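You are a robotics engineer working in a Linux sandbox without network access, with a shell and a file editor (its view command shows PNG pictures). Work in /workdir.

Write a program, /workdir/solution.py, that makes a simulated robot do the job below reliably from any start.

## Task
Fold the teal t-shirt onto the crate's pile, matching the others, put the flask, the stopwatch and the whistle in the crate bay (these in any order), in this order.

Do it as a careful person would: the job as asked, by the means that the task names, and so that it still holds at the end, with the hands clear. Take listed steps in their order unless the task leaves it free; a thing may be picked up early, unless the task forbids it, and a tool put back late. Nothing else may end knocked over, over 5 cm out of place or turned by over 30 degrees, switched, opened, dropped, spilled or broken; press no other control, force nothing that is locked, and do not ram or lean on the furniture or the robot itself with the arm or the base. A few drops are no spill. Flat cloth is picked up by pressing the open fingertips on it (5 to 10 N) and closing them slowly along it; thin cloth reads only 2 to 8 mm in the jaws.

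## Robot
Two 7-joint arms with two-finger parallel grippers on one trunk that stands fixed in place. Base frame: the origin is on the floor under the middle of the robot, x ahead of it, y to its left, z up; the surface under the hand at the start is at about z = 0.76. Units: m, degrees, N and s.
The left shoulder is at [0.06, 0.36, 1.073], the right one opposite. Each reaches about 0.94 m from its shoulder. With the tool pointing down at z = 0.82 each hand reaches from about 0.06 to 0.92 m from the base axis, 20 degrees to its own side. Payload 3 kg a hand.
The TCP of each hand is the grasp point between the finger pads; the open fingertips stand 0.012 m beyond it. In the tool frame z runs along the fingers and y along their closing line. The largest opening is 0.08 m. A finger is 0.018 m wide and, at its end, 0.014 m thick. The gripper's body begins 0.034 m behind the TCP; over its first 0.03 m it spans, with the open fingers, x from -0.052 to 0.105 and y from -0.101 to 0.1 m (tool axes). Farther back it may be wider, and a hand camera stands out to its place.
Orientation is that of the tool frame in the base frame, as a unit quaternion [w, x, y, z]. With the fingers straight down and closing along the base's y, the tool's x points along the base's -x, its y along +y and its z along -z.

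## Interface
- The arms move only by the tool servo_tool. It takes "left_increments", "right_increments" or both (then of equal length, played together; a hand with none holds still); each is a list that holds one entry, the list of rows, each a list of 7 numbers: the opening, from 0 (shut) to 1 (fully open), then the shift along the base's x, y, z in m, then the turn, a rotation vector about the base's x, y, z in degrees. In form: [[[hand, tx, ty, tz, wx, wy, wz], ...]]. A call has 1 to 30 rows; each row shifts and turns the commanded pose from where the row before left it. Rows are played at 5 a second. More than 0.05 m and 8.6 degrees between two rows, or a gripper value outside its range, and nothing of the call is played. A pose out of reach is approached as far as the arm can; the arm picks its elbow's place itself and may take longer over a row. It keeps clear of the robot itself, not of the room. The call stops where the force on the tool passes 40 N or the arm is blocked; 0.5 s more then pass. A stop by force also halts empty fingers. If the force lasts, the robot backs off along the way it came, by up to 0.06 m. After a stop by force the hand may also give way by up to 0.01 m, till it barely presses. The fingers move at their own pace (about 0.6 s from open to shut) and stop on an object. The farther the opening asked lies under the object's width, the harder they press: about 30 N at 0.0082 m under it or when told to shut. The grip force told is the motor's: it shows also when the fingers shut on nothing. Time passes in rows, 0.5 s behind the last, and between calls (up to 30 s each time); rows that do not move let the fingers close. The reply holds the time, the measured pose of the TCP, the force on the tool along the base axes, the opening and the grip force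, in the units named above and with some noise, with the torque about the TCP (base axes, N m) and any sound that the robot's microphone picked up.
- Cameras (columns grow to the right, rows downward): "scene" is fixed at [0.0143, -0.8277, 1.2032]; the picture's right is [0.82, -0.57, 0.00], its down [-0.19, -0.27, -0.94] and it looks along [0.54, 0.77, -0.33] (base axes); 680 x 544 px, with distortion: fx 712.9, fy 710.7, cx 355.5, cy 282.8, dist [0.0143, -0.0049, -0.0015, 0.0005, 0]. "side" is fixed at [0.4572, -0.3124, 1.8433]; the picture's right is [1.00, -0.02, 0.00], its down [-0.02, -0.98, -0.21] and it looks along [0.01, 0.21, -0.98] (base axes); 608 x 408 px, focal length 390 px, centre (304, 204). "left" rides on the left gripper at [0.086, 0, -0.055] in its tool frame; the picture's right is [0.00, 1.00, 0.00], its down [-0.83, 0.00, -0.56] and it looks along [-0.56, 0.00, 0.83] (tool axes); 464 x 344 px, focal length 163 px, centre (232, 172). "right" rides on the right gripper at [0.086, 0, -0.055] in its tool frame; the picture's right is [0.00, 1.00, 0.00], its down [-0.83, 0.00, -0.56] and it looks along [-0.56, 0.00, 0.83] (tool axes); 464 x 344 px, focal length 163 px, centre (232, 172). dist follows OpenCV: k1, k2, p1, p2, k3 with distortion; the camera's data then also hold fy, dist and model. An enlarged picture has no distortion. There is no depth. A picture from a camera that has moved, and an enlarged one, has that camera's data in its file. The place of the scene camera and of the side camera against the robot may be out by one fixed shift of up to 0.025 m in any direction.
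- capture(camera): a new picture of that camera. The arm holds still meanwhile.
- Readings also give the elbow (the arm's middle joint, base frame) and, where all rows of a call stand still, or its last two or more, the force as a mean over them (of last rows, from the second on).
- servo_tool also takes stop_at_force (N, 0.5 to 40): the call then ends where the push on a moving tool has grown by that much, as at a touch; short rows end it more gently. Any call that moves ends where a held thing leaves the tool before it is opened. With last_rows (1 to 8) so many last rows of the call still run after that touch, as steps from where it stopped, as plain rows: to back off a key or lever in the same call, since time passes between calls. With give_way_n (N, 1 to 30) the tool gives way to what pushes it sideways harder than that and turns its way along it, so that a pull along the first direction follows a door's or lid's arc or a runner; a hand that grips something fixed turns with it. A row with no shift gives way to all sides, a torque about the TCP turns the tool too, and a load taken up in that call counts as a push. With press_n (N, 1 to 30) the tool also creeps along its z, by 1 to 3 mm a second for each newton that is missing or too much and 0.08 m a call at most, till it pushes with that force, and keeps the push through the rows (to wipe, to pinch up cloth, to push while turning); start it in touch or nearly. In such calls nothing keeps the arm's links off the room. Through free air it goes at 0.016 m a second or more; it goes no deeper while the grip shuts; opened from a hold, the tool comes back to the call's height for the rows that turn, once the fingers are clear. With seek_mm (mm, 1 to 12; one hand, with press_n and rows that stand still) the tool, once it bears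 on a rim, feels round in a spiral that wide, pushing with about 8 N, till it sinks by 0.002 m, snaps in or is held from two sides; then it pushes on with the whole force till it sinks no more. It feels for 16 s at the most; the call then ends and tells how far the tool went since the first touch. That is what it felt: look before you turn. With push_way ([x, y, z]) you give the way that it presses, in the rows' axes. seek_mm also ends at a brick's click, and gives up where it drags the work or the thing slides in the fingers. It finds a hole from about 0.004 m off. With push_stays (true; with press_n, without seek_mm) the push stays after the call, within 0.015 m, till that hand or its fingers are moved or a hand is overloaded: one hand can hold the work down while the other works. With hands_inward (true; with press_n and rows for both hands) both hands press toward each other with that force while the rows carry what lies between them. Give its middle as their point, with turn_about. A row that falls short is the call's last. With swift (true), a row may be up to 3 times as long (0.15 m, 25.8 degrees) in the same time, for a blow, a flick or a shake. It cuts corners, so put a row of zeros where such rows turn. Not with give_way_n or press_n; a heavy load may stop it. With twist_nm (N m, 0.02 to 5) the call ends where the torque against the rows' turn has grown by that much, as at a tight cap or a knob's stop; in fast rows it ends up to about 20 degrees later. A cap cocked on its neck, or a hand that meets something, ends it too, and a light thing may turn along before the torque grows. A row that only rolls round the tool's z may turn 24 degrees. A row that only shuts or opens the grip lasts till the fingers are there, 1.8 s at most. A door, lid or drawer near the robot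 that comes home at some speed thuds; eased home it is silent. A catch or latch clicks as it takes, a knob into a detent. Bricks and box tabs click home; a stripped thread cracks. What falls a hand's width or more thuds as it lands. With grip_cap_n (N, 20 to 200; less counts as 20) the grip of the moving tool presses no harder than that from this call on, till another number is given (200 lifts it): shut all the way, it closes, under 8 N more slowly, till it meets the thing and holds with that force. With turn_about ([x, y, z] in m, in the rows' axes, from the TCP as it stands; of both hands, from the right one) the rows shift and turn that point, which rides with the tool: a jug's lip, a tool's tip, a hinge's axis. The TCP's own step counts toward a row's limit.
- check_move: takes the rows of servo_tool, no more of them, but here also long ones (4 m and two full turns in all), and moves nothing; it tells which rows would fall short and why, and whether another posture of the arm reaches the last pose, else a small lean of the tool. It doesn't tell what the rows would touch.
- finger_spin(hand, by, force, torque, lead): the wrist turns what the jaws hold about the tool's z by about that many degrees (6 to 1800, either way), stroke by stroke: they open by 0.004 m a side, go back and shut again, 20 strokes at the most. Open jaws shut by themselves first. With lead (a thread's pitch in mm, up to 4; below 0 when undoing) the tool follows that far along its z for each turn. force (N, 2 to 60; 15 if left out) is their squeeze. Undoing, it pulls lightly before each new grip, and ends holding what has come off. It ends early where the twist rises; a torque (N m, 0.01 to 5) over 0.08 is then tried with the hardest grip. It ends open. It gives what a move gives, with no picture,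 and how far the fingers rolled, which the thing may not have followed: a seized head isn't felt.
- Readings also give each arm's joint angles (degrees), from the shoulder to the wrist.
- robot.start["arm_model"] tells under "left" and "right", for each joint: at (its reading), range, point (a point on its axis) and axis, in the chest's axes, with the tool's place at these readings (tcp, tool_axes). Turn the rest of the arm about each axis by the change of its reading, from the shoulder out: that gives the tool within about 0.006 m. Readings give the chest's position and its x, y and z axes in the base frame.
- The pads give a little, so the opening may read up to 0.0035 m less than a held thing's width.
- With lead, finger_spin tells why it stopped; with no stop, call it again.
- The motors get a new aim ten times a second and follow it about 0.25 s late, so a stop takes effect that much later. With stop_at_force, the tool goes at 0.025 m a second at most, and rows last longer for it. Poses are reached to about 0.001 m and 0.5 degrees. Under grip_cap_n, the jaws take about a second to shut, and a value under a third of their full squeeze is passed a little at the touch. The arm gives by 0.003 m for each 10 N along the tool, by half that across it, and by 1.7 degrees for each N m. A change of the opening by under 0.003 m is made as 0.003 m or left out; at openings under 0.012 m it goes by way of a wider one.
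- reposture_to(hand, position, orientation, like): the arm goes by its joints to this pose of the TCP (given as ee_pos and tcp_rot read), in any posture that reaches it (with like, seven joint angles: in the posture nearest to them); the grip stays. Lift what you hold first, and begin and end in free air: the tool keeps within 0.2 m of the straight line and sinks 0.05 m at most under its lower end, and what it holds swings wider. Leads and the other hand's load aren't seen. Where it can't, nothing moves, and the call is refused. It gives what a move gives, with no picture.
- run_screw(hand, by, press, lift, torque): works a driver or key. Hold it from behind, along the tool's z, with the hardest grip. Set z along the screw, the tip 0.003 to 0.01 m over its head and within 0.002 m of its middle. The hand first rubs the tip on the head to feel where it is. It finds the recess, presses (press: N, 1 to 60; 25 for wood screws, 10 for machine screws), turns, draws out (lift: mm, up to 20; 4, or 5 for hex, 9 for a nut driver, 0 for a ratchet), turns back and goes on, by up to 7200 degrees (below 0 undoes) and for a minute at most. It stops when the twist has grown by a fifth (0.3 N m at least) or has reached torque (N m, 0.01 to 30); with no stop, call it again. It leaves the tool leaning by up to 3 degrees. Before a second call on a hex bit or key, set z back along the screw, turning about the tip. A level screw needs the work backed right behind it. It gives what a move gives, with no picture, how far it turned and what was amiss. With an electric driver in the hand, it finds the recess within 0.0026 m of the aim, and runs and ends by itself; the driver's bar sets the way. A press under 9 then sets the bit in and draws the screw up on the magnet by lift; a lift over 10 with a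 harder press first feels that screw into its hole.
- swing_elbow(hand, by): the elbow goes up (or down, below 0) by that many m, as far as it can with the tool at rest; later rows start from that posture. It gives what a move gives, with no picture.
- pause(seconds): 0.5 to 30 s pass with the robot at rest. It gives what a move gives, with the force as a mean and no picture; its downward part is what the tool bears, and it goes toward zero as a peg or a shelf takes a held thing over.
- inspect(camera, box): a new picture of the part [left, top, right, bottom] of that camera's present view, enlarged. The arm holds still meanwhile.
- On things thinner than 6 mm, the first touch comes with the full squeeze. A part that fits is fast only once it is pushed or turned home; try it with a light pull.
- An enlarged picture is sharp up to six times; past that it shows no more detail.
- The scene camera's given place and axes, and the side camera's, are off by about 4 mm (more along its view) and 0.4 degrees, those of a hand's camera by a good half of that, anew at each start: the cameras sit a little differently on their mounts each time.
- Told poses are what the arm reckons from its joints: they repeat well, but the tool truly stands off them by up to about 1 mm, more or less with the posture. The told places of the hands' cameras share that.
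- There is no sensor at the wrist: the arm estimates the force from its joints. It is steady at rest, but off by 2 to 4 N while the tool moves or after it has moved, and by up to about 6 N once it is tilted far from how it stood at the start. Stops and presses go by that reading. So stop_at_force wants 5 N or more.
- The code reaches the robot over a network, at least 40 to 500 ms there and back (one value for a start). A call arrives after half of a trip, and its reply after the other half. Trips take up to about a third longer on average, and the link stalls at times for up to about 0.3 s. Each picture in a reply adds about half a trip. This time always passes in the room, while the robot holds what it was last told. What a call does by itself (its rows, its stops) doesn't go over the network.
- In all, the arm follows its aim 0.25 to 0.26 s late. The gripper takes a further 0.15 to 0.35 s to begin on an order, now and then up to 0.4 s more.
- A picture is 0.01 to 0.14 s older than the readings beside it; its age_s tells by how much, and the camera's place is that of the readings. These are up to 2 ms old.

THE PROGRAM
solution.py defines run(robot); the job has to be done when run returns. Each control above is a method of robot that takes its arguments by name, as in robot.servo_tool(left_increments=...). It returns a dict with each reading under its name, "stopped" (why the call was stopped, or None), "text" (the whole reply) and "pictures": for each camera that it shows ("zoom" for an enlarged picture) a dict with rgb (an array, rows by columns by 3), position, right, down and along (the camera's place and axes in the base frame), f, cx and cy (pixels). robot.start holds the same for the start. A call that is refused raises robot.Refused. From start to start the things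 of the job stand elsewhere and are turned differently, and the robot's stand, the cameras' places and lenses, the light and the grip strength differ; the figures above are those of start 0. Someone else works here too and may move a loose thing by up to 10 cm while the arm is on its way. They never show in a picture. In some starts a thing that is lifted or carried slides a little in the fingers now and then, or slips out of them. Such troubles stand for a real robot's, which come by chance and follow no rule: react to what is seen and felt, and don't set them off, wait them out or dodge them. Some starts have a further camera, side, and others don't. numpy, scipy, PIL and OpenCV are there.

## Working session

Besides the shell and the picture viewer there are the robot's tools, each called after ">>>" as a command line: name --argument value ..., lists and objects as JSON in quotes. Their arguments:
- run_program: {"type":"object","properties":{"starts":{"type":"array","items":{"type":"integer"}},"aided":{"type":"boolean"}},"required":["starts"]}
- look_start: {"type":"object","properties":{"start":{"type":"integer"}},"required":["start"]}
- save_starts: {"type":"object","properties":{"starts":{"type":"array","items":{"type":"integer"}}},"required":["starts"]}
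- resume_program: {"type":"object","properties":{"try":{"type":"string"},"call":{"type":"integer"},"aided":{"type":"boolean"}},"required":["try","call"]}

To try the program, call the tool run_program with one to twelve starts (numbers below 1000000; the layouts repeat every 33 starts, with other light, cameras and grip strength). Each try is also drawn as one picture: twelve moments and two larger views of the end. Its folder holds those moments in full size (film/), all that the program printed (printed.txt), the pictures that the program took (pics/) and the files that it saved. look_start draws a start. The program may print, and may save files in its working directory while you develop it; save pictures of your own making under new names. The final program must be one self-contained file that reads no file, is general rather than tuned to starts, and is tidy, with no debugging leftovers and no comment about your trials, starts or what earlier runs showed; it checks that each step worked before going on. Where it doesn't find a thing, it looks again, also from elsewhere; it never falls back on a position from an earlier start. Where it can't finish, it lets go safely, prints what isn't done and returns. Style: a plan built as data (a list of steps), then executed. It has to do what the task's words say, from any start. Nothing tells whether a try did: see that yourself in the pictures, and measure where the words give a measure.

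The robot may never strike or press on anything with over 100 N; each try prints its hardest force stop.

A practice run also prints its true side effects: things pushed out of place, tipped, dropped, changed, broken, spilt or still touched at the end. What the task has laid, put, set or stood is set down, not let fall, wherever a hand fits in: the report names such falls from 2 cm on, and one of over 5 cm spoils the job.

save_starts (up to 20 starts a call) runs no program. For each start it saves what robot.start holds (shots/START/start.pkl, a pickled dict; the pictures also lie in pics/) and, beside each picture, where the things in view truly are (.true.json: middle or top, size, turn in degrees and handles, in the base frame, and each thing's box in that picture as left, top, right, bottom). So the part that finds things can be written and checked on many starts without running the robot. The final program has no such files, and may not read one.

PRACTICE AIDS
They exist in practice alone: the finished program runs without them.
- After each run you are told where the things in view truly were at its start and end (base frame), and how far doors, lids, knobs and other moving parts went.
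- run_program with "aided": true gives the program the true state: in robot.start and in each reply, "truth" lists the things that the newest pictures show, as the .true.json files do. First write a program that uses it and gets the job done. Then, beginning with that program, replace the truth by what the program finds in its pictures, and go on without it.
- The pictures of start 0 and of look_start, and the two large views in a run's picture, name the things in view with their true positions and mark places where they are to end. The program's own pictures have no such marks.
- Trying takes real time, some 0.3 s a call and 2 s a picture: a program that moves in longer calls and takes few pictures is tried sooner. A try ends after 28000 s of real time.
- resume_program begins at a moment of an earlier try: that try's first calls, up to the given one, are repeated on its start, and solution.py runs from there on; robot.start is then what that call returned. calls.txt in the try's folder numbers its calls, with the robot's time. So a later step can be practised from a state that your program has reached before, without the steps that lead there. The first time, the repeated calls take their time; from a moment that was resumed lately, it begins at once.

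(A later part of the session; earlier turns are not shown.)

>>> run_program --starts '[78,40,48,57,53,35,38,58]'

```text
start 78: the program ran to its end; ended at 487 s after 192 calls; force stops 0; side effects: none; picture: runs/023_start78/film.png
truly, at the start (base frame, m): teal t-shirt middle [0.576, 0.06, 0.79], its own corners (two of the hem, then the upper outer ends) [[0.498, 0.079, 0.762], [0.565, 0.031, 0.765], [0.565, -0.026, 0.761], [0.52, 0.148, 0.761]], the middle of its top edge [0.676, 0.035, 0.769], 18% lying open; flask middle [0.51, 0.716, 0.836], turned -98.0 degrees; crate bay top [0.636, 0.66, 0.768], turned -90.0 degrees; stopwatch middle [0.511, 0.626, 0.778], turned -90.0 degrees; whistle middle [0.507, 0.536, 0.778], turned -78.0 degrees; gear board middle [0.51, 0.623, 0.764], turned -90.0 degrees
truly, at the end (base frame, m): teal t-shirt middle [0.845, 0.665, 0.821], its own corners (two of the hem, then the upper outer ends) [[0.879, 0.719, 0.815], [0.923, 0.606, 0.82], [0.853, 0.641, 0.815], [0.921, 0.703, 0.817]], the middle of its top edge [0.971, 0.636, 0.782], 32% lying open; flask middle [0.643, 0.759, 0.835], turned -134.0 degrees; crate bay top [0.647, 0.662, 0.768], turned -88.0 degrees; stopwatch middle [0.653, 0.624, 0.777], turned -128.0 degrees; whistle middle [0.664, 0.576, 0.777], turned -163.0 degrees; squad crate middle [0.791, 0.666, 0.787], turned -88.0 degrees; gear board middle [0.51, 0.623, 0.764], turned -90.0 degrees; folded teal t-shirt middle [0.843, 0.672, 0.799], turned -88.0 degrees; folded teal t-shirt middle [0.84, 0.669, 0.778], turned -89.0 degrees
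truly, parts that move: kitchen scale tare button slides from 0 (shut) to 2 (open) mm: -0 at the start, -0 to -0 on the way, -0 at the end; table box carry handle turns from 0 (shut) to 92 (open) degrees: -0 at the start, -0 to -0 on the way, -0 at the end; dial turns from 0 (shut) to 355 (open) degrees: 0 at the start, 0 to 0 on the way, 0 at the end; table box right latch turns from 0 (shut) to 150 (open) degrees: 148 at the start, 148 to 148 on the way, 148 at the end

start 40: the program ran to its end; ended at 493 s after 182 calls; force stops 0; side effects: none; picture: runs/023_start40/film.png
truly, at the start (base frame, m): teal t-shirt middle [0.465, -0.539, 0.79], its own corners (two of the hem, then the upper outer ends) [[0.386, -0.528, 0.762], [0.458, -0.569, 0.765], [0.464, -0.626, 0.761], [0.4, -0.457, 0.761]], the middle of its top edge [0.567, -0.552, 0.769], 18% lying open; flask middle [0.41, 0.132, 0.836], turned -99.0 degrees; crate bay top [0.536, 0.06, 0.768], turned -90.0 degrees; stopwatch middle [0.41, 0.042, 0.778], turned -91.0 degrees; whistle middle [0.405, -0.048, 0.778], turned -79.0 degrees; gear board middle [0.409, 0.039, 0.764], turned -91.0 degrees; squad crate middle [0.68, 0.06, 0.787], turned -90.0 degrees; folded teal t-shirt middle [0.732, 0.064, 0.799], turned -89.0 degrees; folded teal t-shirt middle [0.73, 0.061, 0.778], turned -91.0 degrees
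truly, at the end (base frame, m): teal t-shirt middle [0.736, 0.061, 0.819], its own corners (two of the hem, then the upper outer ends) [[0.775, 0.222, 0.777], [0.818, 0.036, 0.819], [0.803, -0.049, 0.789], [0.806, 0.078, 0.82]], the middle of its top edge [0.863, 0.059, 0.796], 34% lying open; flask middle [0.531, 0.157, 0.835], turned -65.0 degrees; crate bay top [0.536, 0.06, 0.768], turned -90.0 degrees; stopwatch middle [0.538, 0.023, 0.777], turned -129.0 degrees; whistle middle [0.524, -0.033, 0.777], turned 19.0 degrees; squad crate middle [0.68, 0.06, 0.787], turned -90.0 degrees; folded teal t-shirt middle [0.733, 0.064, 0.799], turned -89.0 degrees; gear board middle [0.409, 0.039, 0.764], turned -91.0 degrees; folded teal t-shirt middle [0.73, 0.061, 0.778], turned -91.0 degrees
truly, parts that move: table box right latch turns from 0 (shut) to 150 (open) degrees: 148 at the start, 148 to 148 on the way, 148 at the end; dial turns from 0 (shut) to 355 (open) degrees: 0 at the start, 0 to 0 on the way, 0 at the end; table box carry handle turns from 0 (shut) to 92 (open) degrees: -0 at the start, -0 to -0 on the way, -0 at the end; kitchen scale tare button slides from 0 (shut) to 2 (open) mm: -0 at the start, -0 to -0 on the way, -0 at the end

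start 48: the program ran to its end; ended at 467 s after 197 calls; force stops 0; side effects: none; picture: runs/023_start48/film.png
truly, at the start (base frame, m): teal t-shirt middle [0.571, -0.526, 0.79], its own corners (two of the hem, then the upper outer ends) [[0.493, -0.505, 0.762], [0.56, -0.554, 0.765], [0.559, -0.611, 0.761], [0.516, -0.436, 0.761]], the middle of its top edge [0.67, -0.55, 0.769], 18% lying open; flask middle [0.498, 0.123, 0.836], turned 73.0 degrees; crate bay top [0.636, 0.16, 0.768], turned -90.0 degrees; stopwatch middle [0.51, 0.212, 0.778], turned 81.0 degrees; whistle middle [0.527, 0.3, 0.778], turned 93.0 degrees; table box right latch middle [0.594, 0.544, 0.879], turned to 148.0 degrees (shut 0.0, open 150.0); gear board middle [0.512, 0.215, 0.764], turned 81.0 degrees; squad crate middle [0.78, 0.16, 0.787], turned -90.0 degrees; folded teal t-shirt middle [0.832, 0.164, 0.799], turned -89.0 degrees; folded teal t-shirt middle [0.83, 0.161, 0.778], turned -91.0 degrees
truly, at the end (base frame, m): teal t-shirt middle [0.831, 0.159, 0.823], its own corners (two of the hem, then the upper outer ends) [[0.939, 0.17, 0.823], [0.953, 0.115, 0.824], [0.85, 0.123, 0.814], [0.815, 0.195, 0.827]], the middle of its top edge [0.943, 0.187, 0.828], 28% lying open; flask middle [0.64, 0.257, 0.835], turned 99.0 degrees; crate bay top [0.643, 0.158, 0.768], turned -90.0 degrees; stopwatch middle [0.64, 0.128, 0.777], turned 44.0 degrees; whistle middle [0.634, 0.066, 0.777], turned 16.0 degrees; squad crate middle [0.787, 0.159, 0.787], turned -90.0 degrees; gear board middle [0.512, 0.215, 0.764], turned 81.0 degrees; folded teal t-shirt middle [0.839, 0.163, 0.799], turned -89.0 degrees; folded teal t-shirt middle [0.837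, 0.16, 0.778], turned -90.0 degrees
truly, parts that move: table box right latch turns from 0 (shut) to 150 (open) degrees: 148 at the start, 148 to 148 on the way, 148 at the end; kitchen scale tare button slides from 0 (shut) to 2 (open) mm: -0 at the start, -0 to -0 on the way, -0 at the end; dial turns from 0 (shut) to 355 (open) degrees: 0 at the start, 0 to 0 on the way, 0 at the end; table box carry handle turns from 0 (shut) to 92 (open) degrees: -0 at the start, -0 to -0 on the way, -0 at the end

start 57: the program ran to its end; ended at 540 s after 184 calls; force stops 0; side effects: none; picture: runs/023_start57/film.png
truly, at the start (base frame, m): teal t-shirt middle [0.631, -0.195, 0.79], its own corners (two of the hem, then the upper outer ends) [[0.553, -0.178, 0.762], [0.621, -0.224, 0.765], [0.624, -0.281, 0.761], [0.571, -0.108, 0.761]], the middle of its top edge [0.732, -0.214, 0.769], 18% lying open; flask middle [0.554, 0.496, 0.836], turned -98.0 degrees; crate bay top [0.686, 0.41, 0.768], turned -90.0 degrees; stopwatch middle [0.555, 0.406, 0.778], turned -90.0 degrees; whistle middle [0.551, 0.316, 0.778], turned -78.0 degrees
truly, at the end (base frame, m): teal t-shirt middle [0.89, 0.417, 0.822], its own corners (two of the hem, then the upper outer ends) [[0.962, 0.465, 0.823], [0.949, 0.379, 0.816], [0.943, 0.361, 0.823], [0.909, 0.472, 0.818]], the middle of its top edge [1.018, 0.431, 0.798], 31% lying open; flask middle [0.691, 0.512, 0.835], turned -112.0 degrees; crate bay top [0.693, 0.414, 0.768], turned -90.0 degrees; stopwatch middle [0.701, 0.383, 0.777], turned -132.0 degrees; whistle middle [0.706, 0.333, 0.777], turned -165.0 degrees; squad crate middle [0.837, 0.414, 0.787], turned -90.0 degrees; gear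 board middle [0.553, 0.403, 0.764], turned -90.0 degrees; folded teal t-shirt middle [0.89, 0.419, 0.799], turned -89.0 degrees; folded teal t-shirt middle [0.887, 0.416, 0.778], turned -90.0 degrees; table box right latch middle [0.723, 0.786, 0.879], turned to 148.0 degrees (shut 0.0, open 150.0)
truly, parts that move: dial turns from 0 (shut) to 355 (open) degrees: 0 at the start, 0 to 0 on the way, 0 at the end; table box carry handle turns from 0 (shut) to 92 (open) degrees: -0 at the start, -0 to -0 on the way, -0 at the end; kitchen scale tare button slides from 0 (shut) to 2 (open) mm: -0 at the start, -0 to -0 on the way, -0 at the end; table box right latch turns from 0 (shut) to 150 (open) degrees: 148 at the start, 148 to 148 on the way, 148 at the end

start 53: the program ran to its end; ended at 406 s after 166 calls; force stops 0; side effects: none; picture: runs/023_start53/film.png
truly, at the start (base frame, m): teal t-shirt middle [0.421, -0.547, 0.79], its own corners (two of the hem, then the upper outer ends) [[0.344, -0.525, 0.762], [0.409, -0.576, 0.765], [0.407, -0.633, 0.761], [0.368, -0.457, 0.761]], the middle of its top edge [0.52, -0.574, 0.769], 18% lying open; flask middle [0.308, 0.163, 0.836], turned -99.0 degrees; crate bay top [0.436, 0.06, 0.768], turned -90.0 degrees; stopwatch middle [0.308, 0.073, 0.778], turned -91.0 degrees; whistle middle [0.304, -0.016, 0.778], turned -79.0 degrees; folded teal t-shirt middle [0.632, 0.064, 0.799], turned -89.0 degrees; folded teal t-shirt middle [0.63, 0.061, 0.778], turned -91.0 degrees; squad crate middle [0.58, 0.06, 0.787], turned -90.0 degrees; table box carry handle middle [0.887, -0.44, 0.777], turned to -0.0 degrees (shut 0.0, open 92.0)
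truly, at the end (base frame, m): teal t-shirt middle [0.546, -0.406, 0.77], its own corners (two of the hem, then the upper outer ends) [[0.726, -0.387, 0.77], [0.685, -0.437, 0.766], [0.442, -0.371, 0.78], [0.44, -0.396, 0.771]], the middle of its top edge [0.329, -0.389, 0.762], 43% lying open; flask middle [0.433, 0.16, 0.835], turned -62.0 degrees; crate bay top [0.436, 0.06, 0.768], turned -90.0 degrees; stopwatch middle [0.437, 0.025, 0.777], turned -127.0 degrees; whistle middle [0.424, -0.032, 0.777], turned 18.0 degrees; gear board middle [0.307, 0.07, 0.764], turned -91.0 degrees; squad crate middle [0.58, 0.06, 0.787], turned -90.0 degrees; folded teal t-shirt middle [0.632, 0.064, 0.799], turned -89.0 degrees; folded teal t-shirt middle [0.63, 0.061, 0.778], turned -91.0 degrees
truly, parts that move: table box carry handle turns from 0 (shut) to 92 (open) degrees: -0 at the start, -0 to -0 on the way, -0 at the end; table box right latch turns from 0 (shut) to 150 (open) degrees: 148 at the start, 148 to 148 on the way, 148 at the end; table box left latch turns from 0 (shut) to 150 (open) degrees: 148 at the start, 148 to 148 on the way, 148 at the end; dial turns from 0 (shut) to 355 (open) degrees: 0 at the start, 0 to 0 on the way, 0 at the end; kitchen scale tare button slides from 0 (shut) to 2 (open) mm: -0 at the start, -0 to -0 on the way, -0 at the end
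Not done: fold it in half (the shirt could not be pinched).
Not done: draw the crate within reach (an earlier step failed).
Not done: lay the shirt on the pile (an earlier step failed).
Not done: see that it matches the pile (an earlier step failed).

start 35: the program ran to its end; ended at 126 s after 78 calls; force stops 0; side effects: none; picture: runs/023_start35/film.png
truly, at the start (base frame, m): teal t-shirt middle [0.787, 0.192, 0.79], its own corners (two of the hem, then the upper outer ends) [[0.711, 0.167, 0.762], [0.793, 0.162, 0.765], [0.824, 0.114, 0.761], [0.692, 0.237, 0.761]], the middle of its top edge [0.884, 0.225, 0.769], 18% lying open; flask middle [0.269, 0.607, 0.836], turned -57.0 degrees; crate bay top [0.407, 0.634, 0.768], turned -45.0 degrees; stopwatch middle [0.329, 0.54, 0.778], turned -49.0 degrees; whistle middle [0.385, 0.47, 0.778], turned -37.0 degrees; table box right latch middle [0.131, 0.891, 0.879], turned to 148.0 degrees (shut 0.0, open 150.0); storage box middle [0.034, 1.035, 0.84], turned -56.0 degrees
truly, at the end (base frame, m): teal t-shirt middle [0.787, 0.192, 0.79], its own corners (two of the hem, then the upper outer ends) [[0.711, 0.167, 0.762], [0.793, 0.162, 0.765], [0.824, 0.114, 0.761], [0.692, 0.237, 0.761]], the middle of its top edge [0.884, 0.225, 0.769], 18% lying open; flask middle [0.337, 0.701, 0.835], turned -62.0 degrees; crate bay top [0.407, 0.634, 0.768], turned -45.0 degrees; stopwatch middle [0.434, 0.609, 0.777], turned -84.0 degrees; whistle middle [0.476, 0.581, 0.777], turned -118.0 degrees; table box right latch middle [0.131, 0.891, 0.879], turned to 148.0 degrees (shut 0.0, open 150.0); squad crate middle [0.509, 0.735, 0.787], turned -45.0 degrees; folded teal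 t-shirt middle [0.543, 0.776, 0.799], turned -44.0 degrees; folded teal t-shirt middle [0.543, 0.772, 0.778], turned -46.0 degrees; gear board middle [0.33, 0.536, 0.764], turned -49.0 degrees
truly, parts that move: table box right latch turns from 0 (shut) to 150 (open) degrees: 148 at the start, 148 to 148 on the way, 148 at the end
Not done: spread the shirt front down (reach).
Not done: fold in its sides (an earlier step failed).
Not done: fold it in half (an earlier step failed).
Not done: draw the crate within reach (an earlier step failed).
Not done: lay the shirt on the pile (an earlier step failed).
Not done: see that it matches the pile (an earlier step failed).

start 38: the program ran to its end; ended at 96 s after 74 calls; force stops 0; side effects: none; picture: runs/023_start38/film.png
truly, at the start (base frame, m): teal t-shirt middle [0.294, -0.697, 0.79], its own corners (two of the hem, then the upper outer ends) [[0.245, -0.633, 0.762], [0.267, -0.712, 0.765], [0.231, -0.757, 0.761], [0.306, -0.593, 0.761]], the middle of its top edge [0.356, -0.778, 0.769], 18% lying open; flask middle [0.687, -0.12, 0.836], turned -145.0 degrees; crate bay top [0.704, -0.266, 0.768], turned -135.0 degrees; stopwatch middle [0.622, -0.183, 0.778], turned -137.0 degrees; whistle middle [0.555, -0.241, 0.778], turned -125.0 degrees; gear board middle [0.619, -0.184, 0.764], turned -137.0 degrees
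truly, at the end (base frame, m): teal t-shirt middle [0.294, -0.697, 0.79], its own corners (two of the hem, then the upper outer ends) [[0.245, -0.633, 0.762], [0.267, -0.712, 0.765], [0.231, -0.757, 0.761], [0.306, -0.593, 0.761]], the middle of its top edge [0.356, -0.778, 0.769], 18% lying open; flask middle [0.775, -0.196, 0.835], turned 149.0 degrees; crate bay top [0.704, -0.266, 0.768], turned -135.0 degrees; stopwatch middle [0.683, -0.294, 0.777], turned -174.0 degrees; whistle middle [0.651, -0.335, 0.777], turned 152.0 degrees; gear board middle [0.619, -0.184, 0.764], turned -137.0 degrees; squad crate middle [0.806, -0.368, 0.787], turned -135.0 degrees; folded teal t-shirt middle [0.846, -0.402, 0.799], turned -134.0 degrees; folded teal t-shirt middle [0.842, -0.402, 0.778], turned -136.0 degrees; table box right latch middle [1.021, -0.021, 0.879], turned to 148.0 degrees (shut 0.0, open 150.0)
truly, parts that move: table box right latch turns from 0 (shut) to 150 (open) degrees: 148 at the start, 148 to 148 on the way, 148 at the end
Not done: spread the shirt front down (reach).
Not done: fold in its sides (an earlier step failed).
Not done: fold it in half (an earlier step failed).
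Not done: draw the crate within reach (an earlier step failed).
Not done: lay the shirt on the pile (an earlier step failed).
Not done: see that it matches the pile (an earlier step failed).

start 58: the program ran to its end; ended at 102 s after 73 calls; force stops 0; side effects: none; picture: runs/023_start58/film.png
truly, at the start (base frame, m): teal t-shirt middle [0.198, -0.753, 0.79], its own corners (two of the hem, then the upper outer ends) [[0.154, -0.686, 0.762], [0.17, -0.767, 0.765], [0.131, -0.808, 0.761], [0.217, -0.65, 0.761]], the middle of its top edge [0.254, -0.838, 0.769], 18% lying open; flask middle [0.709, -0.148, 0.836], turned -139.0 degrees; crate bay top [0.74, -0.301, 0.768], turned -135.0 degrees; stopwatch middle [0.65, -0.217, 0.778], turned -131.0 degrees; whistle middle [0.588, -0.281, 0.778], turned -119.0 degrees
truly, at the end (base frame, m): teal t-shirt middle [0.198, -0.753, 0.79], its own corners (two of the hem, then the upper outer ends) [[0.154, -0.686, 0.762], [0.17, -0.767, 0.765], [0.131, -0.808, 0.761], [0.217, -0.65, 0.761]], the middle of its top edge [0.254, -0.838, 0.769], 18% lying open; flask middle [0.81, -0.226, 0.835], turned 158.0 degrees; crate bay top [0.74, -0.301, 0.768], turned -135.0 degrees; stopwatch middle [0.718, -0.33, 0.777], turned -171.0 degrees; whistle middle [0.689, -0.371, 0.777], turned 154.0 degrees; gear board middle [0.647, -0.218, 0.764], turned -131.0 degrees; squad crate middle [0.841, -0.403, 0.787], turned -135.0 degrees; folded teal t-shirt middle [0.882, -0.437, 0.799], turned -134.0 degrees; folded teal t-shirt middle [0.878, -0.437, 0.778], turned -136.0 degrees; table box right latch middle [1.051, -0.052, 0.879], turned to 148.0 degrees (shut 0.0, open 150.0)
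truly, parts that move: table box right latch turns from 0 (shut) to 150 (open) degrees: 148 at the start, 148 to 148 on the way, 148 at the end
Not done: spread the shirt front down (reach).
Not done: fold in its sides (an earlier step failed).
Not done: fold it in half (an earlier step failed).
Not done: draw the crate within reach (an earlier step failed).
Not done: lay the shirt on the pile (an earlier step failed).
Not done: see that it matches the pile (an earlier step failed).
```

```bash
cd /workdir; cat dev/sheet.py; cat dev/pile.py; python3 dev/pile.py 023
```

```text
import sys,glob,cv2,numpy as np
# python3 dev/sheet.py RUN width skip-words starts...
run,w,skip=sys.argv[1],int(sys.argv[2]),sys.argv[3].split(',')
rows=[]
for s in sys.argv[4:]:
    fs=[f for f in sorted(glob.glob(f'/workdir/runs/{run}_start{s}/v*.png')) if not any(k and k in f.split('/')[-1] for k in skip)]
    rows.append([cv2.resize(cv2.imread(f),(w,w),interpolation=cv2.INTER_AREA) for f in fs])
n=max(map(len,rows)); out=np.zeros((w*len(rows),w*n,3),np.uint8)
for i,r in enumerate(rows):
    for j,im in enumerate(r): out[i*w:(i+1)*w,j*w:(j+1)*w]=im
cv2.imwrite('/workdir/tmp/a.png',out)
import glob,pickle,os,sys
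exec(''.join(open(f).read() for f in sorted(glob.glob('src/[a-g]_*.py'))))
w=open('dev/wrap.py').read(); exec(w[w.index('def ortho'):w.index('def _wrap')])
ims=[]; Z=0.826; res=0.0008; H=0.17
for r in sorted(sum([glob.glob(f'runs/{a}*') for a in sys.argv[1:]],[])):
    fs=sorted(glob.glob(f'{r}/*_lay_on_pile.pkl')+glob.glob(f'{r}/*_check_pile.pkl'))
    if not fs: continue
    d=pickle.load(open(fs[-1],'rb')); v=View(d['pic']); b=Frame(*d['bay']); fit=find_crate(v,b.world(.196,0),.3,b); b=fit[0] if fit else b
    c=b.moved(.196,.004); P=c.local(v.patches(v.teal(),Z,c.origin,.22)[0]); lo,hi=np.percentile(P,[1,99],axis=0); mn,mx=P.min(0),P.max(0)
    print(r[5:],'x',(np.array([mn[0],lo[0],hi[0],mx[0]])*1000).round().astype(int),'y',(np.array([mn[1],lo[1],hi[1],mx[1]])*1000).round().astype(int),'size',(mx-mn).round(3),'fill %.2f'%(len(P)*4e-6/np.prod(mx-mn)))
    im=ortho(d['pic'],c.origin,H,res,Z,c.yaw); n=im.shape[0]/2
    for m,col in ((0,(0,255,255)),(.025,(0,0,255))): cv2.rectangle(im,(int(n-(.1075+m)/res),int(n-(.122+m)/res)),(int(n+(.1075+m)/res),int(n+(.122+m)/res)),col,1)
    cv2.putText(im,r[5:],(4,16),0,.6,(0,0,255),2); ims.append(im)
k=3 if len(ims)<=6 else 4
while len(ims)%k: ims.append(ims[0]*0)
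cv2.imwrite('tmp/a.png',np.vstack([np.hstack(ims[i:i+k]) for i in range(0,len(ims),k)]))
023_start40 x [-120 -114  114  122] y [-120 -114  128  140] size [0.242 0.26 ] fill 0.86
023_start48 x [-128 -124  112  128] y [-124 -116  104  112] size [0.256 0.236] fill 0.84
023_start57 x [-126 -120  108  117] y [-110 -106  104  108] size [0.243 0.219] fill 0.93
023_start78 x [-120 -116  130  142] y [-132 -118  112  122] size [0.262 0.254] fill 0.81
```

View /workdir/tmp/a.png

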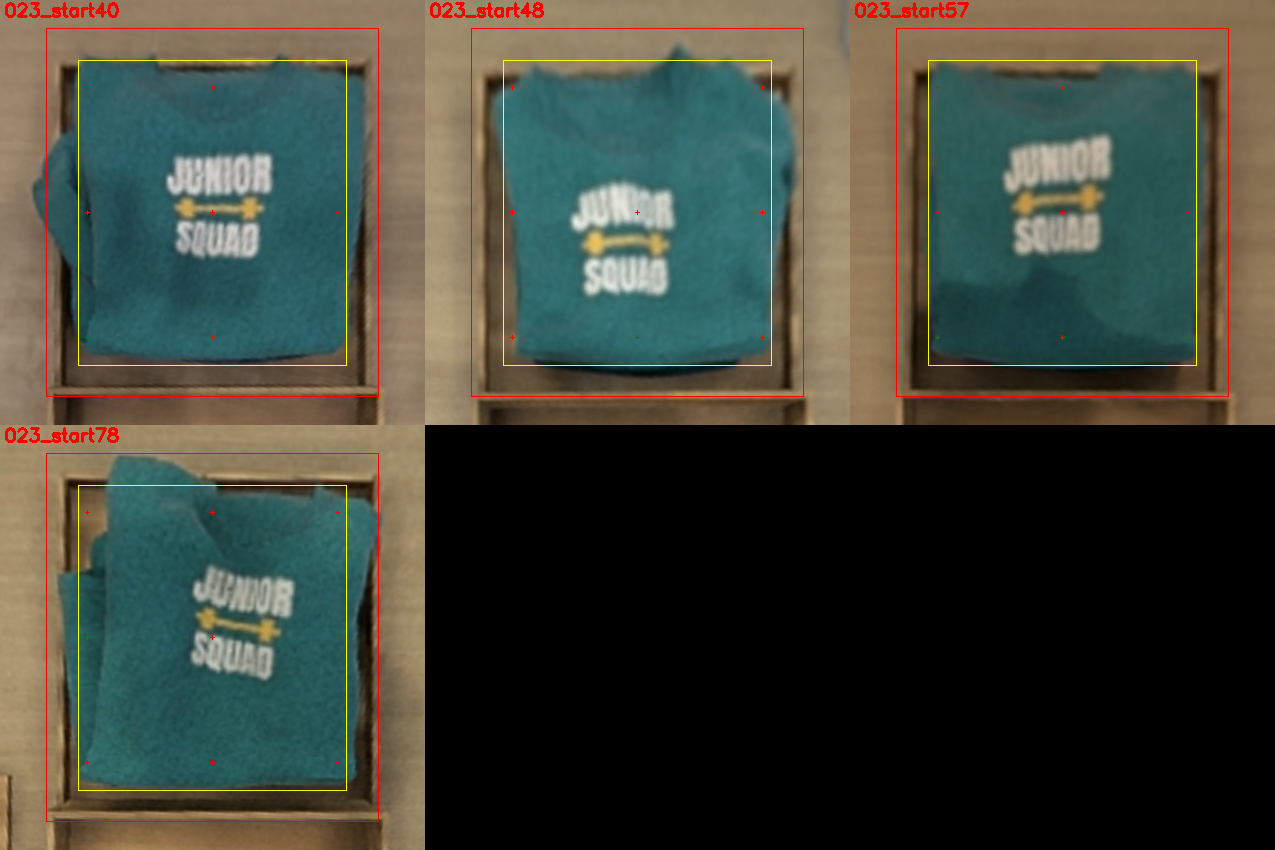

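```bash
cd /workdir && python3 dev/sheet.py 023 190 survey,find_bay,search,stow,check_pile 78 40 48 57 53
```

```text
(no output)
```

View /workdir/tmp/a.png

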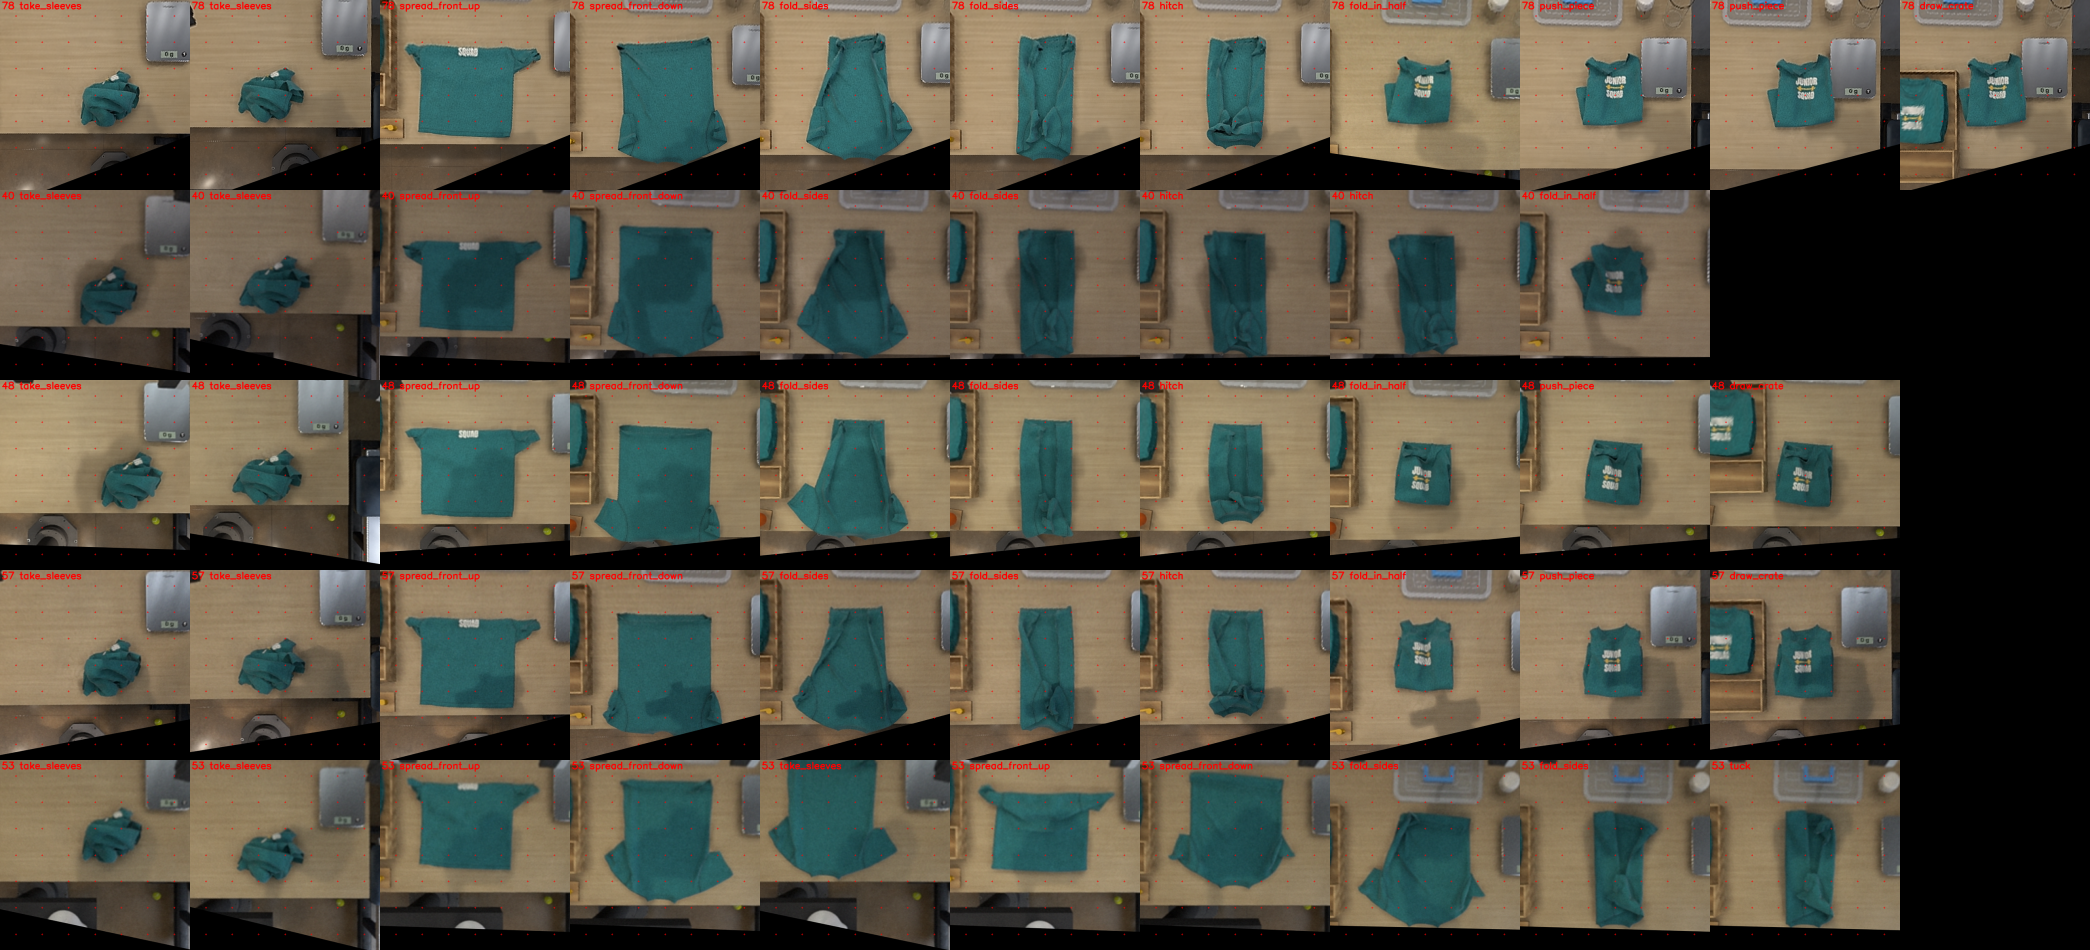

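```bash
cd /workdir && for s in 53; do echo == $s; awk '/> spread_front_down/{p=1} /> stow/{p=0} p' runs/023_start$s/log.txt | grep -v '^ *[0-9]* *[0-9.]*  *[0-9]*  [lr] ' | cut -c1-260; done; awk '/> fold_in_half/{p=1} /> stow/{p=0} p' runs/023_start53/log.txt | cut -c1-220
```

```text
== 53
  417  67.8 > spread_front_down
  426  74.1 untwist left [19.5, 17.6, 40.0, 117.7, -14.6, 49.7, -23.0] -> [55.4, 13.7, 2.6, 117.9, -0.4, 48.6, -32.7] dur 1.9 None
  428  74.1 untwist right [7.3, -33.9, -46.1, 160.9, -32.3, 48.8, -99.9] -> [-27.0, -25.0, -8.6, 162.3, -5.3, 42.7, -119.8] dur 1.9 None
  533  91.1 PINCH left w0.0036 z0.7743 lean[0. 0.] yaw-91 right w0.0034 z0.7743 lean[0. 0.] yaw89
  533  91.1 > folding_place
  533  91.1 = folding_place (-0.45, 0.5)
  671 108.3 > folding_place
  672 108.3 = folding_place (-0.45, 0.5)
  683 113.2 SEEN x [0.072, 0.518] y [-0.238, -0.69] sides [[-324, -596], [-240, -690], [-292, -612], [-296, -616], [-292, -622]] flask [0.095, 0.101] print 0 
  683 113.2 = spread_front_down False
  683 113.2 > spread_front_up False
  683 113.2 > take_sleeves False
  686 114.7 SEEN x [0.072, 0.514] y [-0.239, -0.692] sides [[-322, -602], [-242, -692], [-292, -612], [-296, -618], [-292, -620]] flask [0.095, 0.101] print 0 
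  693 118.8 untwist right [3.2, -3.4, -52.1, 137.3, 6.6, 54.3, -141.8] -> [-26.5, -2.3, -22.5, 137.2, 8.7, 54.5, -143.5] dur 2.1 None
  740 127.8 PINCH right w0.0032 z0.7753 lean[ 0. 12.] yaw89 left w0.0039 z0.7748 lean[0. 0.] yaw-51
  753 128.8 = take_sleeves True
  840 141.2 SEEN x [0.13, 0.44] y [-0.203, -0.681] sides [[-250, -599], [-253, -600], [-257, -603], [-261, -605], [-201, -687]] flask [0.095, 0.102] print 0 
  840 141.2 = spread_front_up True
  840 141.2 > spread_front_down
  849 145.1 untwist left [38.5, 14.7, 22.1, 117.8, -7.5, 48.9, -26.4] -> [57.7, 13.8, 2.2, 117.8, -0.8, 48.5, -30.9] dur 1.4 None
  851 145.1 untwist right [7.5, -33.3, -48.9, 159.3, -33.0, 49.4, -102.2] -> [-31.4, -23.6, -6.9, 161.0, -3.8, 42.7, -124.0] dur 2.0 None
  944 159.4 PINCH left w0.0063 z0.7745 lean[0. 0.] yaw-91 right w0.0036 z0.7763 lean[0. 0.] yaw89
 1081 170.8 PINCH left w0.0060 z0.7741 lean[0. 0.] yaw-91
 1081 170.8 > folding_place
 1082 170.8 = folding_place (-0.45, 0.5)
 1244 183.6 > folding_place
 1244 183.6 = folding_place (-0.45, 0.5)
 1253 189.2 untwist left [4.3, -36.8, -19.0, 139.7, -11.2, 75.9, -8.4] -> [-20.8, -34.5, 1.2, 140.0, 1.1, 74.7, -20.1] dur 2.3 None
 1255 189.2 SEEN x [0.126, 0.546] y [-0.222, -0.654] sides [[-322, -574], [-218, -668], [-282, -622], [-280, -620], [-277, -622]] flask [0.096, 0.1] print 0 
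 1255 189.2 = spread_front_down True
 1255 189.2 > fold_sides
 1255 189.2 > fold_over (np.float64(0.5570000000000003), np.float64(-0.28976599999999947)) (np.float64(0.5570000000000003), np.float64(-0.3922339999999998))
 1318 204.0 PINCH right w0.0055 z0.7745 lean[0. 0.] yaw-1
 1365 210.2 SEEN x [0.132, 0.546] y [-0.215, -0.659] sides [[-322, -581], [-207, -671], [-259, -617], [-321, -613], [-351, -613]] flask [0.096, 0.1] print 0 
 1365 210.2 > fold_over (np.float64(0.25400000000000034), np.float64(-0.21799999999999903)) (np.float64(0.23600000000000035), np.float64(-0.4840000000000002))
 1372 214.1 untwist right [7.9, -7.5, 19.1, 145.0, 3.4, 42.2, -64.4] -> [26.0, -7.1, 0.8, 145.0, -0.1, 42.1, -62.0] dur 1.4 None
 1460 226.1 PINCH right w0.0045 z0.7745 lean[0. 0.] yaw89
 1615 245.2 > fold_over (np.float64(0.25400000000000034), np.float64(-0.6599999999999994)) (np.float64(0.23600000000000035), np.float64(-0.4339999999999999))
 1666 255.5 PINCH right w0.0024 z0.7765 lean[0. 0.] yaw-1
 1730 263.0 SEEN x [0.128, 0.552] y [-0.371, -0.597] sides [[-383, -557], [-379, -553], [-375, -552], [-373, -557], [-369, -580]] flask [0.096, 0.1] print 0 
 1730 263.0 > tuck
 1730 263.0 > fold_over (np.float64(0.49300000000000077), np.float64(-0.5929739999999993)) (np.float64(0.49300000000000077), np.float64(-0.5010259999999999))
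 1823 276.4 PINCH right w0.0034 z0.7777 lean[0. 0.] yaw-1
 1882 282.7 SEEN x [0.128, 0.556] y [-0.375, -0.56] sides [[-383, -556], [-380, -553], [-377, -559], [-377, -561], [-377, -545]] flask [0.096, 0.1] print 0 
 1882 282.7 > fold_in_half
 1890 287.2 untwist left [30.8, 32.4, 39.4, 101.9, -21.4, 42.8, 2.1] -> [60.8, 26.0, 5.4, 102.6, 4.5, 40.8, -13.8] dur 1.8 None
 1891 287.2 untwist right [-8.8, -24.7, -28.4, 158.5, -2.4, 50.4, -121.6] -> [-27.2, -22.2, -8.9, 158.4, 8.0, 50.8, -129.7] dur 1.4 None
 1896 293.8 STOPPED short of the goal {'left': [0.054, 0.049], 'right': [0.463, 0.451]} ['left hand out of reach, approached as far as the arm can: row 3 (row 3: the arm would meet the other arm; short by 0.012 m and 1.0 degrees)']
 1899 295.6   ! fold_in_half Trouble('the shirt could not be pinched')
 1899 295.6 > free_hands
 1906 301.8 > free_hands
 1906 301.8 > free_hands
 1906 301.8 > free_hands
 1906 301.8 > return_crate
 1882 282.7 > fold_in_half
 1887 287.2     18  l [0.335, -0.272, 0.96] w0.0440 f[0.3, -0.3, -2.2] j3 39 r [0.353, -0.542, 0.961] w0.0440 f[0.3, 0.6, -1.3] j3 -28
 1890 287.2 untwist left [30.8, 32.4, 39.4, 101.9, -21.4, 42.8, 2.1] -> [60.8, 26.0, 5.4, 102.6, 4.5, 40.8, -13.8] dur 1.8 None
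 1891 287.2 untwist right [-8.8, -24.7, -28.4, 158.5, -2.4, 50.4, -121.6] -> [-27.2, -22.2, -8.9, 158.4, 8.0, 50.8, -129.7] dur 1.4 None
 1896 293.8     5  l [0.336, -0.327, 0.863] w0.0440 f[0.6, -0.3, -1.5] j3 2 r [0.355, -0.482, 0.853] w0.0440 f[1.1, -1.3, 0.2] j3 -92
 1896 293.8 STOPPED short of the goal {'left': [0.054, 0.049], 'right': [0.463, 0.451]} ['left hand out of reach, approached as far as the arm can: row 3 (row 3: the arm would meet the other arm; short by 0.012 m and 1.0
 1899 295.6     6  l [0.336, -0.327, 0.932] w0.0316 f[1.0, -1.3, -1.3] j3 3 r [0.355, -0.482, 0.923] w0.0321 f[1.0, -0.6, -1.8] j3 -74
 1899 295.6   ! fold_in_half Trouble('the shirt could not be pinched')
 1899 295.6 > free_hands
 1901 297.4     4  l [0.336, -0.327, 0.933] w0.0396 f[0.5, -1.3, -0.5] j3 3
 1902 298.9     4  l [0.335, -0.326, 0.993] w0.0396 f[-0.1, -0.5, -0.6] j3 4
 1904 300.3     4  r [0.356, -0.482, 0.923] w0.0400 f[1.8, -0.2, -0.9] j3 -74
 1906 301.8     4  r [0.354, -0.481, 0.983] w0.0400 f[0.1, 0.2, -1.5] j3 -63
 1906 301.8 > free_hands
 1906 301.8 > free_hands
 1906 301.8 > free_hands
 1906 301.8 > return_crate
```

```bash
cd /workdir && for s in 40 78; do echo == $s; grep -B3 '> fold_in_half' runs/023_start$s/log.txt | grep SEEN| cut -c1-220; awk '/> fold_in_half/{p=1} /> draw_crate/{p=0} p' runs/023_start$s/log.txt | cut -c1-220; done
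```

```text
== 40
 1476 224.1 SEEN x [-0.004, 0.458] y [-0.298, -0.504] sides [[-304, -496], [-302, -498], [-302, -502], [-302, -506], [-296, -502]] flask [0.054, 0.086] print 0 
 1476 224.1 > fold_in_half
 1476 224.1 > hitch
 1486 230.1     16  l [0.387, -0.195, 0.96] w0.0447 f[1.0, -1.3, 1.6] j3 21 r [0.39, -0.477, 0.961] w0.0429 f[-0.9, -0.3, -0.5] j3 -22
 1488 230.1 untwist left [38.5, 20.2, 21.1, 113.2, -1.6, 37.6, -30.5] -> [53.4, 19.1, 5.4, 113.1, 7.1, 37.8, -36.3] dur 1.4 None
 1490 230.1 untwist right [-3.3, -23.9, -21.7, 159.4, 3.3, 47.7, -115.5] -> [-15.0, -22.7, -9.1, 159.2, 10.1, 48.4, -120.7] dur 1.3 None
 1504 235.6     5  l [0.388, -0.256, 0.783] w0.0438 f[-0.4, -1.5, 1.9] j3 5 r [0.389, -0.415, 0.782] w0.0429 f[-2.7, 0.0, -0.8] j3 -4
 1584 244.9     11  l [0.388, -0.256, 0.778] w0.0087 f[1.4, 0.4, 8.4] j3 5 r [0.39, -0.416, 0.778] w0.0087 f[-0.8, 0.1, 7.9] j3 -2
 1584 244.9 PINCH left w0.0087 z0.7775 lean[  0. -12.] yaw-90 right w0.0087 z0.7776 lean[-0. 12.] yaw90
 1605 246.7     5  l [0.442, -0.255, 0.798] w0.0078 f[0.4, -1.4, 2.2] j3 6 r [0.443, -0.414, 0.797] w0.0032 f[-2.4, 1.4, -0.8] j3 -7
 1638 249.6     6  l [0.444, -0.254, 0.869] w0.0319 f[-0.4, -2.8, 2.6] j3 6 r [0.445, -0.415, 0.869] w0.0322 f[-1.5, -0.6, -1.2] j3 -11
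 1659 255.0     19  l [0.405, 0.479, 1.149] w0.0319 f[1.3, -2.8, 1.2] j3 -22 r [0.674, -0.334, 1.2] w0.0800 f[-0.9, -0.3, -3.2] j3 -0
 1662 255.0 untwist left [8.6, -38.7, -22.2, 140.4, -13.8, 76.3, -6.2] -> [-22.2, -35.3, 2.5, 140.8, 1.9, 74.4, -21.1] dur 1.9 None
 1663 255.0 SEEN x [-0.002, 0.45] y [-0.284, -0.51] sides [[-314, -510], [-306, -510], [-302, -506], [-298, -508], [-280, -504]] flask [0.053, 0.086] print 0 
 1663 255.0 > hitch
 1669 262.7     16  l [0.387, -0.195, 0.961] w0.0447 f[0.7, -1.4, 0.9] j3 36 r [0.389, -0.475, 0.96] w0.0429 f[-1.8, -0.6, -0.2] j3 -19
 1673 262.7 untwist left [24.6, 23.1, 35.9, 113.0, -11.4, 38.1, -24.1] -> [53.6, 19.2, 5.2, 112.9, 7.1, 38.0, -36.5] dur 1.9 None
 1674 262.7 untwist right [-5.1, -23.7, -19.2, 159.6, 4.1, 47.7, -116.3] -> [-14.6, -22.7, -9.1, 159.4, 9.7, 48.2, -120.5] dur 1.3 None
 1686 268.8     5  l [0.388, -0.256, 0.783] w0.0418 f[1.9, -1.7, 0.6] j3 6 r [0.389, -0.416, 0.782] w0.0429 f[-1.4, -0.5, -1.7] j3 -3
 1777 278.2     11  l [0.389, -0.256, 0.775] w0.0064 f[2.2, -0.8, 8.0] j3 6 r [0.389, -0.416, 0.777] w0.0075 f[0.1, 1.5, 8.2] j3 -2
 1777 278.2 PINCH left w0.0064 z0.7750 lean[  0. -12.] yaw-90 right w0.0075 z0.7774 lean[-0. 12.] yaw90
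 1802 280.1     5  l [0.442, -0.254, 0.797] w0.0064 f[0.7, -1.8, 0.8] j3 6 r [0.444, -0.415, 0.798] w0.0070 f[-1.3, 0.9, 0.6] j3 -6
 1825 282.9     6  l [0.442, -0.255, 0.868] w0.0325 f[-0.2, -1.5, 0.3] j3 8 r [0.443, -0.416, 0.87] w0.0322 f[-0.9, -0.4, -1.4] j3 -11
 1835 287.6     19  l [0.406, 0.479, 1.15] w0.0325 f[1.4, -3.2, 1.2] j3 -22 r [0.675, -0.331, 1.2] w0.0800 f[-1.9, -0.7, -0.8] j3 0
 1837 287.6 untwist left [7.8, -38.1, -21.5, 140.0, -13.5, 76.5, -6.2] -> [-20.7, -35.0, 1.4, 140.4, 0.8, 74.8, -19.9] dur 1.9 None
 1838 287.6 SEEN x [0.0, 0.44] y [-0.266, -0.508] sides [[-320, -512], [-304, -506], [-298, -508], [-294, -506], [-260, -500]] flask [0.052, 0.086] print 0 
 1844 294.4     16  l [0.366, -0.214, 0.96] w0.0444 f[1.0, -0.3, 1.5] j3 36 r [0.389, -0.503, 0.96] w0.0429 f[-2.9, -0.7, -1.3] j3 -21
 1847 294.4 untwist left [27.5, 24.1, 35.6, 111.8, -12.7, 38.1, -20.3] -> [55.9, 20.1, 5.4, 111.8, 6.4, 37.8, -32.9] dur 1.9 None
 1849 294.4 untwist right [-7.4, -21.4, -21.0, 157.2, 4.4, 48.6, -120.4] -> [-16.9, -20.5, -11.0, 157.1, 9.3, 49.0, -124.1] dur 1.3 None
 1856 299.6     5  l [0.368, -0.275, 0.783] w0.0444 f[0.8, -2.1, 2.4] j3 6 r [0.39, -0.443, 0.783] w0.0429 f[-1.6, -1.1, -0.1] j3 -5
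 1902 303.6     11 stopped in row 9 (left hand): the held thing left the tool; the commanded pose is now the measured one l [0.369, -0.275, 0.778] w0.0084 f[0.3, -1.8, 4.2] j3 6 r [0.391, -0.443, 0.777] w0.0084 f[-3.4, 1
 1902 303.6 PINCH left w0.0084 z0.7779 lean[  0. -12.] yaw-90 right w0.0084 z0.7773 lean[-0. 12.] yaw90
 1919 305.1     4  l [0.369, -0.275, 0.782] w0.0444 f[0.0, 0.0, 0.2] j3 6 r [0.389, -0.443, 0.782] w0.0441 f[-2.5, 0.7, -2.2] j3 -4
 1999 314.6     11  l [0.37, -0.276, 0.777] w0.0061 f[2.3, -1.5, 9.0] j3 6 r [0.39, -0.443, 0.776] w0.0075 f[-1.0, 0.6, 9.2] j3 -4
 1999 314.6 PINCH left w0.0061 z0.7772 lean[  0. -12.] yaw-90 right w0.0075 z0.7762 lean[-0. 12.] yaw90
 2074 319.9     22  l [0.704, -0.248, 0.795] w0.0058 f[-1.8, -0.7, 1.6] j3 9 r [0.705, -0.416, 0.797] w0.0046 f[-1.4, -0.8, -1.7] j3 -6
 2100 322.7     6  l [0.706, -0.248, 0.87] w0.0319 f[0.4, -0.1, 1.0] j3 10 r [0.706, -0.417, 0.869] w0.0316 f[-0.4, -1.1, -2.6] j3 -7
 2110 328.2     20  l [0.405, 0.48, 1.15] w0.0319 f[1.3, -1.7, 1.0] j3 -13 r [0.683, -0.332, 1.2] w0.0777 f[-0.9, -0.6, -2.1] j3 -20
 2113 328.2 untwist right [15.2, 28.2, -19.8, 59.2, 8.2, 109.9, -3.0] -> [3.0, 27.3, -0.7, 59.0, 0.4, 109.7, 1.3] dur 2.4 None
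 2115 328.2 SEEN x [0.15, 0.406] y [-0.24, -0.506] sides [[-280, -490], [-274, -490], [-249, -508], [-238, -504], [-308, -496]] flask [0.053, 0.085] print 817 [0.275, -0.392]
== 78
 1091 183.3 SEEN x [-0.004, 0.45] y [-0.39, -0.604] sides [[-388, -590], [-394, -594], [-394, -598], [-398, -598], [-400, -606]] flask [0.065, 0.053] print 0 
 1091 183.3 > fold_in_half
 1091 183.3 > hitch
 1095 187.2     13  l [0.488, 0.308, 0.96] w0.0437 f[-0.7, 1.9, 3.0] j3 -10 r [0.488, 0.028, 0.959] w0.0440 f[2.2, 0.8, -0.8] j3 14
 1100 188.9     5  l [0.487, 0.248, 0.783] w0.0437 f[-0.9, 2.0, 3.1] j3 2 r [0.487, 0.088, 0.783] w0.0440 f[1.2, -1.0, -0.1] j3 11
 1149 193.6     11  l [0.489, 0.249, 0.778] w0.0035 f[-0.1, 1.3, 7.0] j3 3 r [0.489, 0.088, 0.778] w0.0035 f[3.2, -0.2, 8.8] j3 11
 1149 193.6 PINCH left w0.0035 z0.7778 lean[ -0. -12.] yaw-90 right w0.0035 z0.7778 lean[ 0. 12.] yaw90
 1176 195.6     6  l [0.564, 0.248, 0.798] w0.0035 f[-0.1, 2.3, 2.4] j3 -3 r [0.563, 0.088, 0.796] w0.0035 f[2.3, 0.7, 0.6] j3 10
 1343 212.1     6  l [0.564, 0.248, 0.869] w0.0324 f[-0.8, 2.6, 1.9] j3 -6 r [0.565, 0.087, 0.87] w0.0324 f[2.6, 0.1, -0.5] j3 11
 1356 215.8     15  l [0.37, 0.6, 1.151] w0.0324 f[-1.0, 1.0, 1.5] j3 -18 r [0.57, 0.127, 1.201] w0.0799 f[1.3, 2.5, 0.3] j3 2
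 1358 215.8 untwist left [-16.1, -32.1, -18.1, 136.7, -9.4, 74.0, -28.9] -> [-35.2, -30.4, -2.1, 136.8, -0.8, 73.3, -36.9] dur 1.6 None
 1360 215.8 SEEN x [0.04, 0.442] y [-0.39, -0.606] sides [[-392, -592], [-392, -598], [-390, -602], [-392, -604], [-400, -608]] flask [0.065, 0.054] print 0 
 1364 221.2     13  l [0.513, 0.316, 0.96] w0.0435 f[0.9, 3.6, 4.8] j3 4 r [0.508, 0.023, 0.96] w0.0440 f[1.4, -1.1, -0.4] j3 11
 1371 223.1     5  l [0.514, 0.256, 0.782] w0.0435 f[-2.5, 3.1, 3.4] j3 12 r [0.508, 0.083, 0.783] w0.0440 f[1.3, 1.6, 0.2] j3 9
 1423 228.1     11  l [0.515, 0.255, 0.78] w0.0067 f[-3.0, 1.7, 7.4] j3 12 r [0.51, 0.084, 0.778] w0.0000 f[4.4, -1.7, 7.8] j3 8
 1423 228.1 PINCH left w0.0067 z0.7797 lean[ -0. -12.] yaw-90 right w0.0000 z0.7782 lean[ 0. 12.] yaw90
 1448 229.6     4  l [0.514, 0.255, 0.781] w0.0437 f[-1.4, 2.0, 2.6] j3 11 r [0.515, 0.083, 0.779] w0.0516 f[1.3, 0.6, 0.1] j3 9
 1559 239.2     11  l [0.515, 0.255, 0.778] w0.0070 f[0.6, 2.5, 9.1] j3 12 r [0.516, 0.083, 0.778] w0.0038 f[2.5, 0.4, 8.7] j3 9
 1559 239.2 PINCH left w0.0070 z0.7780 lean[ -0. -12.] yaw-90 right w0.0038 z0.7778 lean[ 0. 12.] yaw90
 1642 245.2     22  l [0.826, 0.254, 0.797] w0.0067 f[-1.7, 2.8, 2.3] j3 10 r [0.825, 0.082, 0.794] w0.0035 f[2.0, -3.2, -0.9] j3 11
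 1673 248.5     6  l [0.828, 0.254, 0.87] w0.0319 f[0.5, 3.0, 0.6] j3 11 r [0.827, 0.081, 0.87] w0.0316 f[2.6, -1.5, -1.8] j3 10
 1679 253.0     19  l [0.696, 0.174, 1.2] w0.0799 f[0.1, 2.3, 2.4] j3 -1 r [0.405, -0.478, 1.149] w0.0316 f[0.2, 1.6, -1.4] j3 -8
 1680 253.0 SEEN x [0.176, 0.412] y [-0.35, -0.588] sides [[-356, -580], [-354, -584], [-348, -588], [-392, -588], [-402, -582]] flask [0.065, 0.054] print 904 [0.314, -0.488]
```

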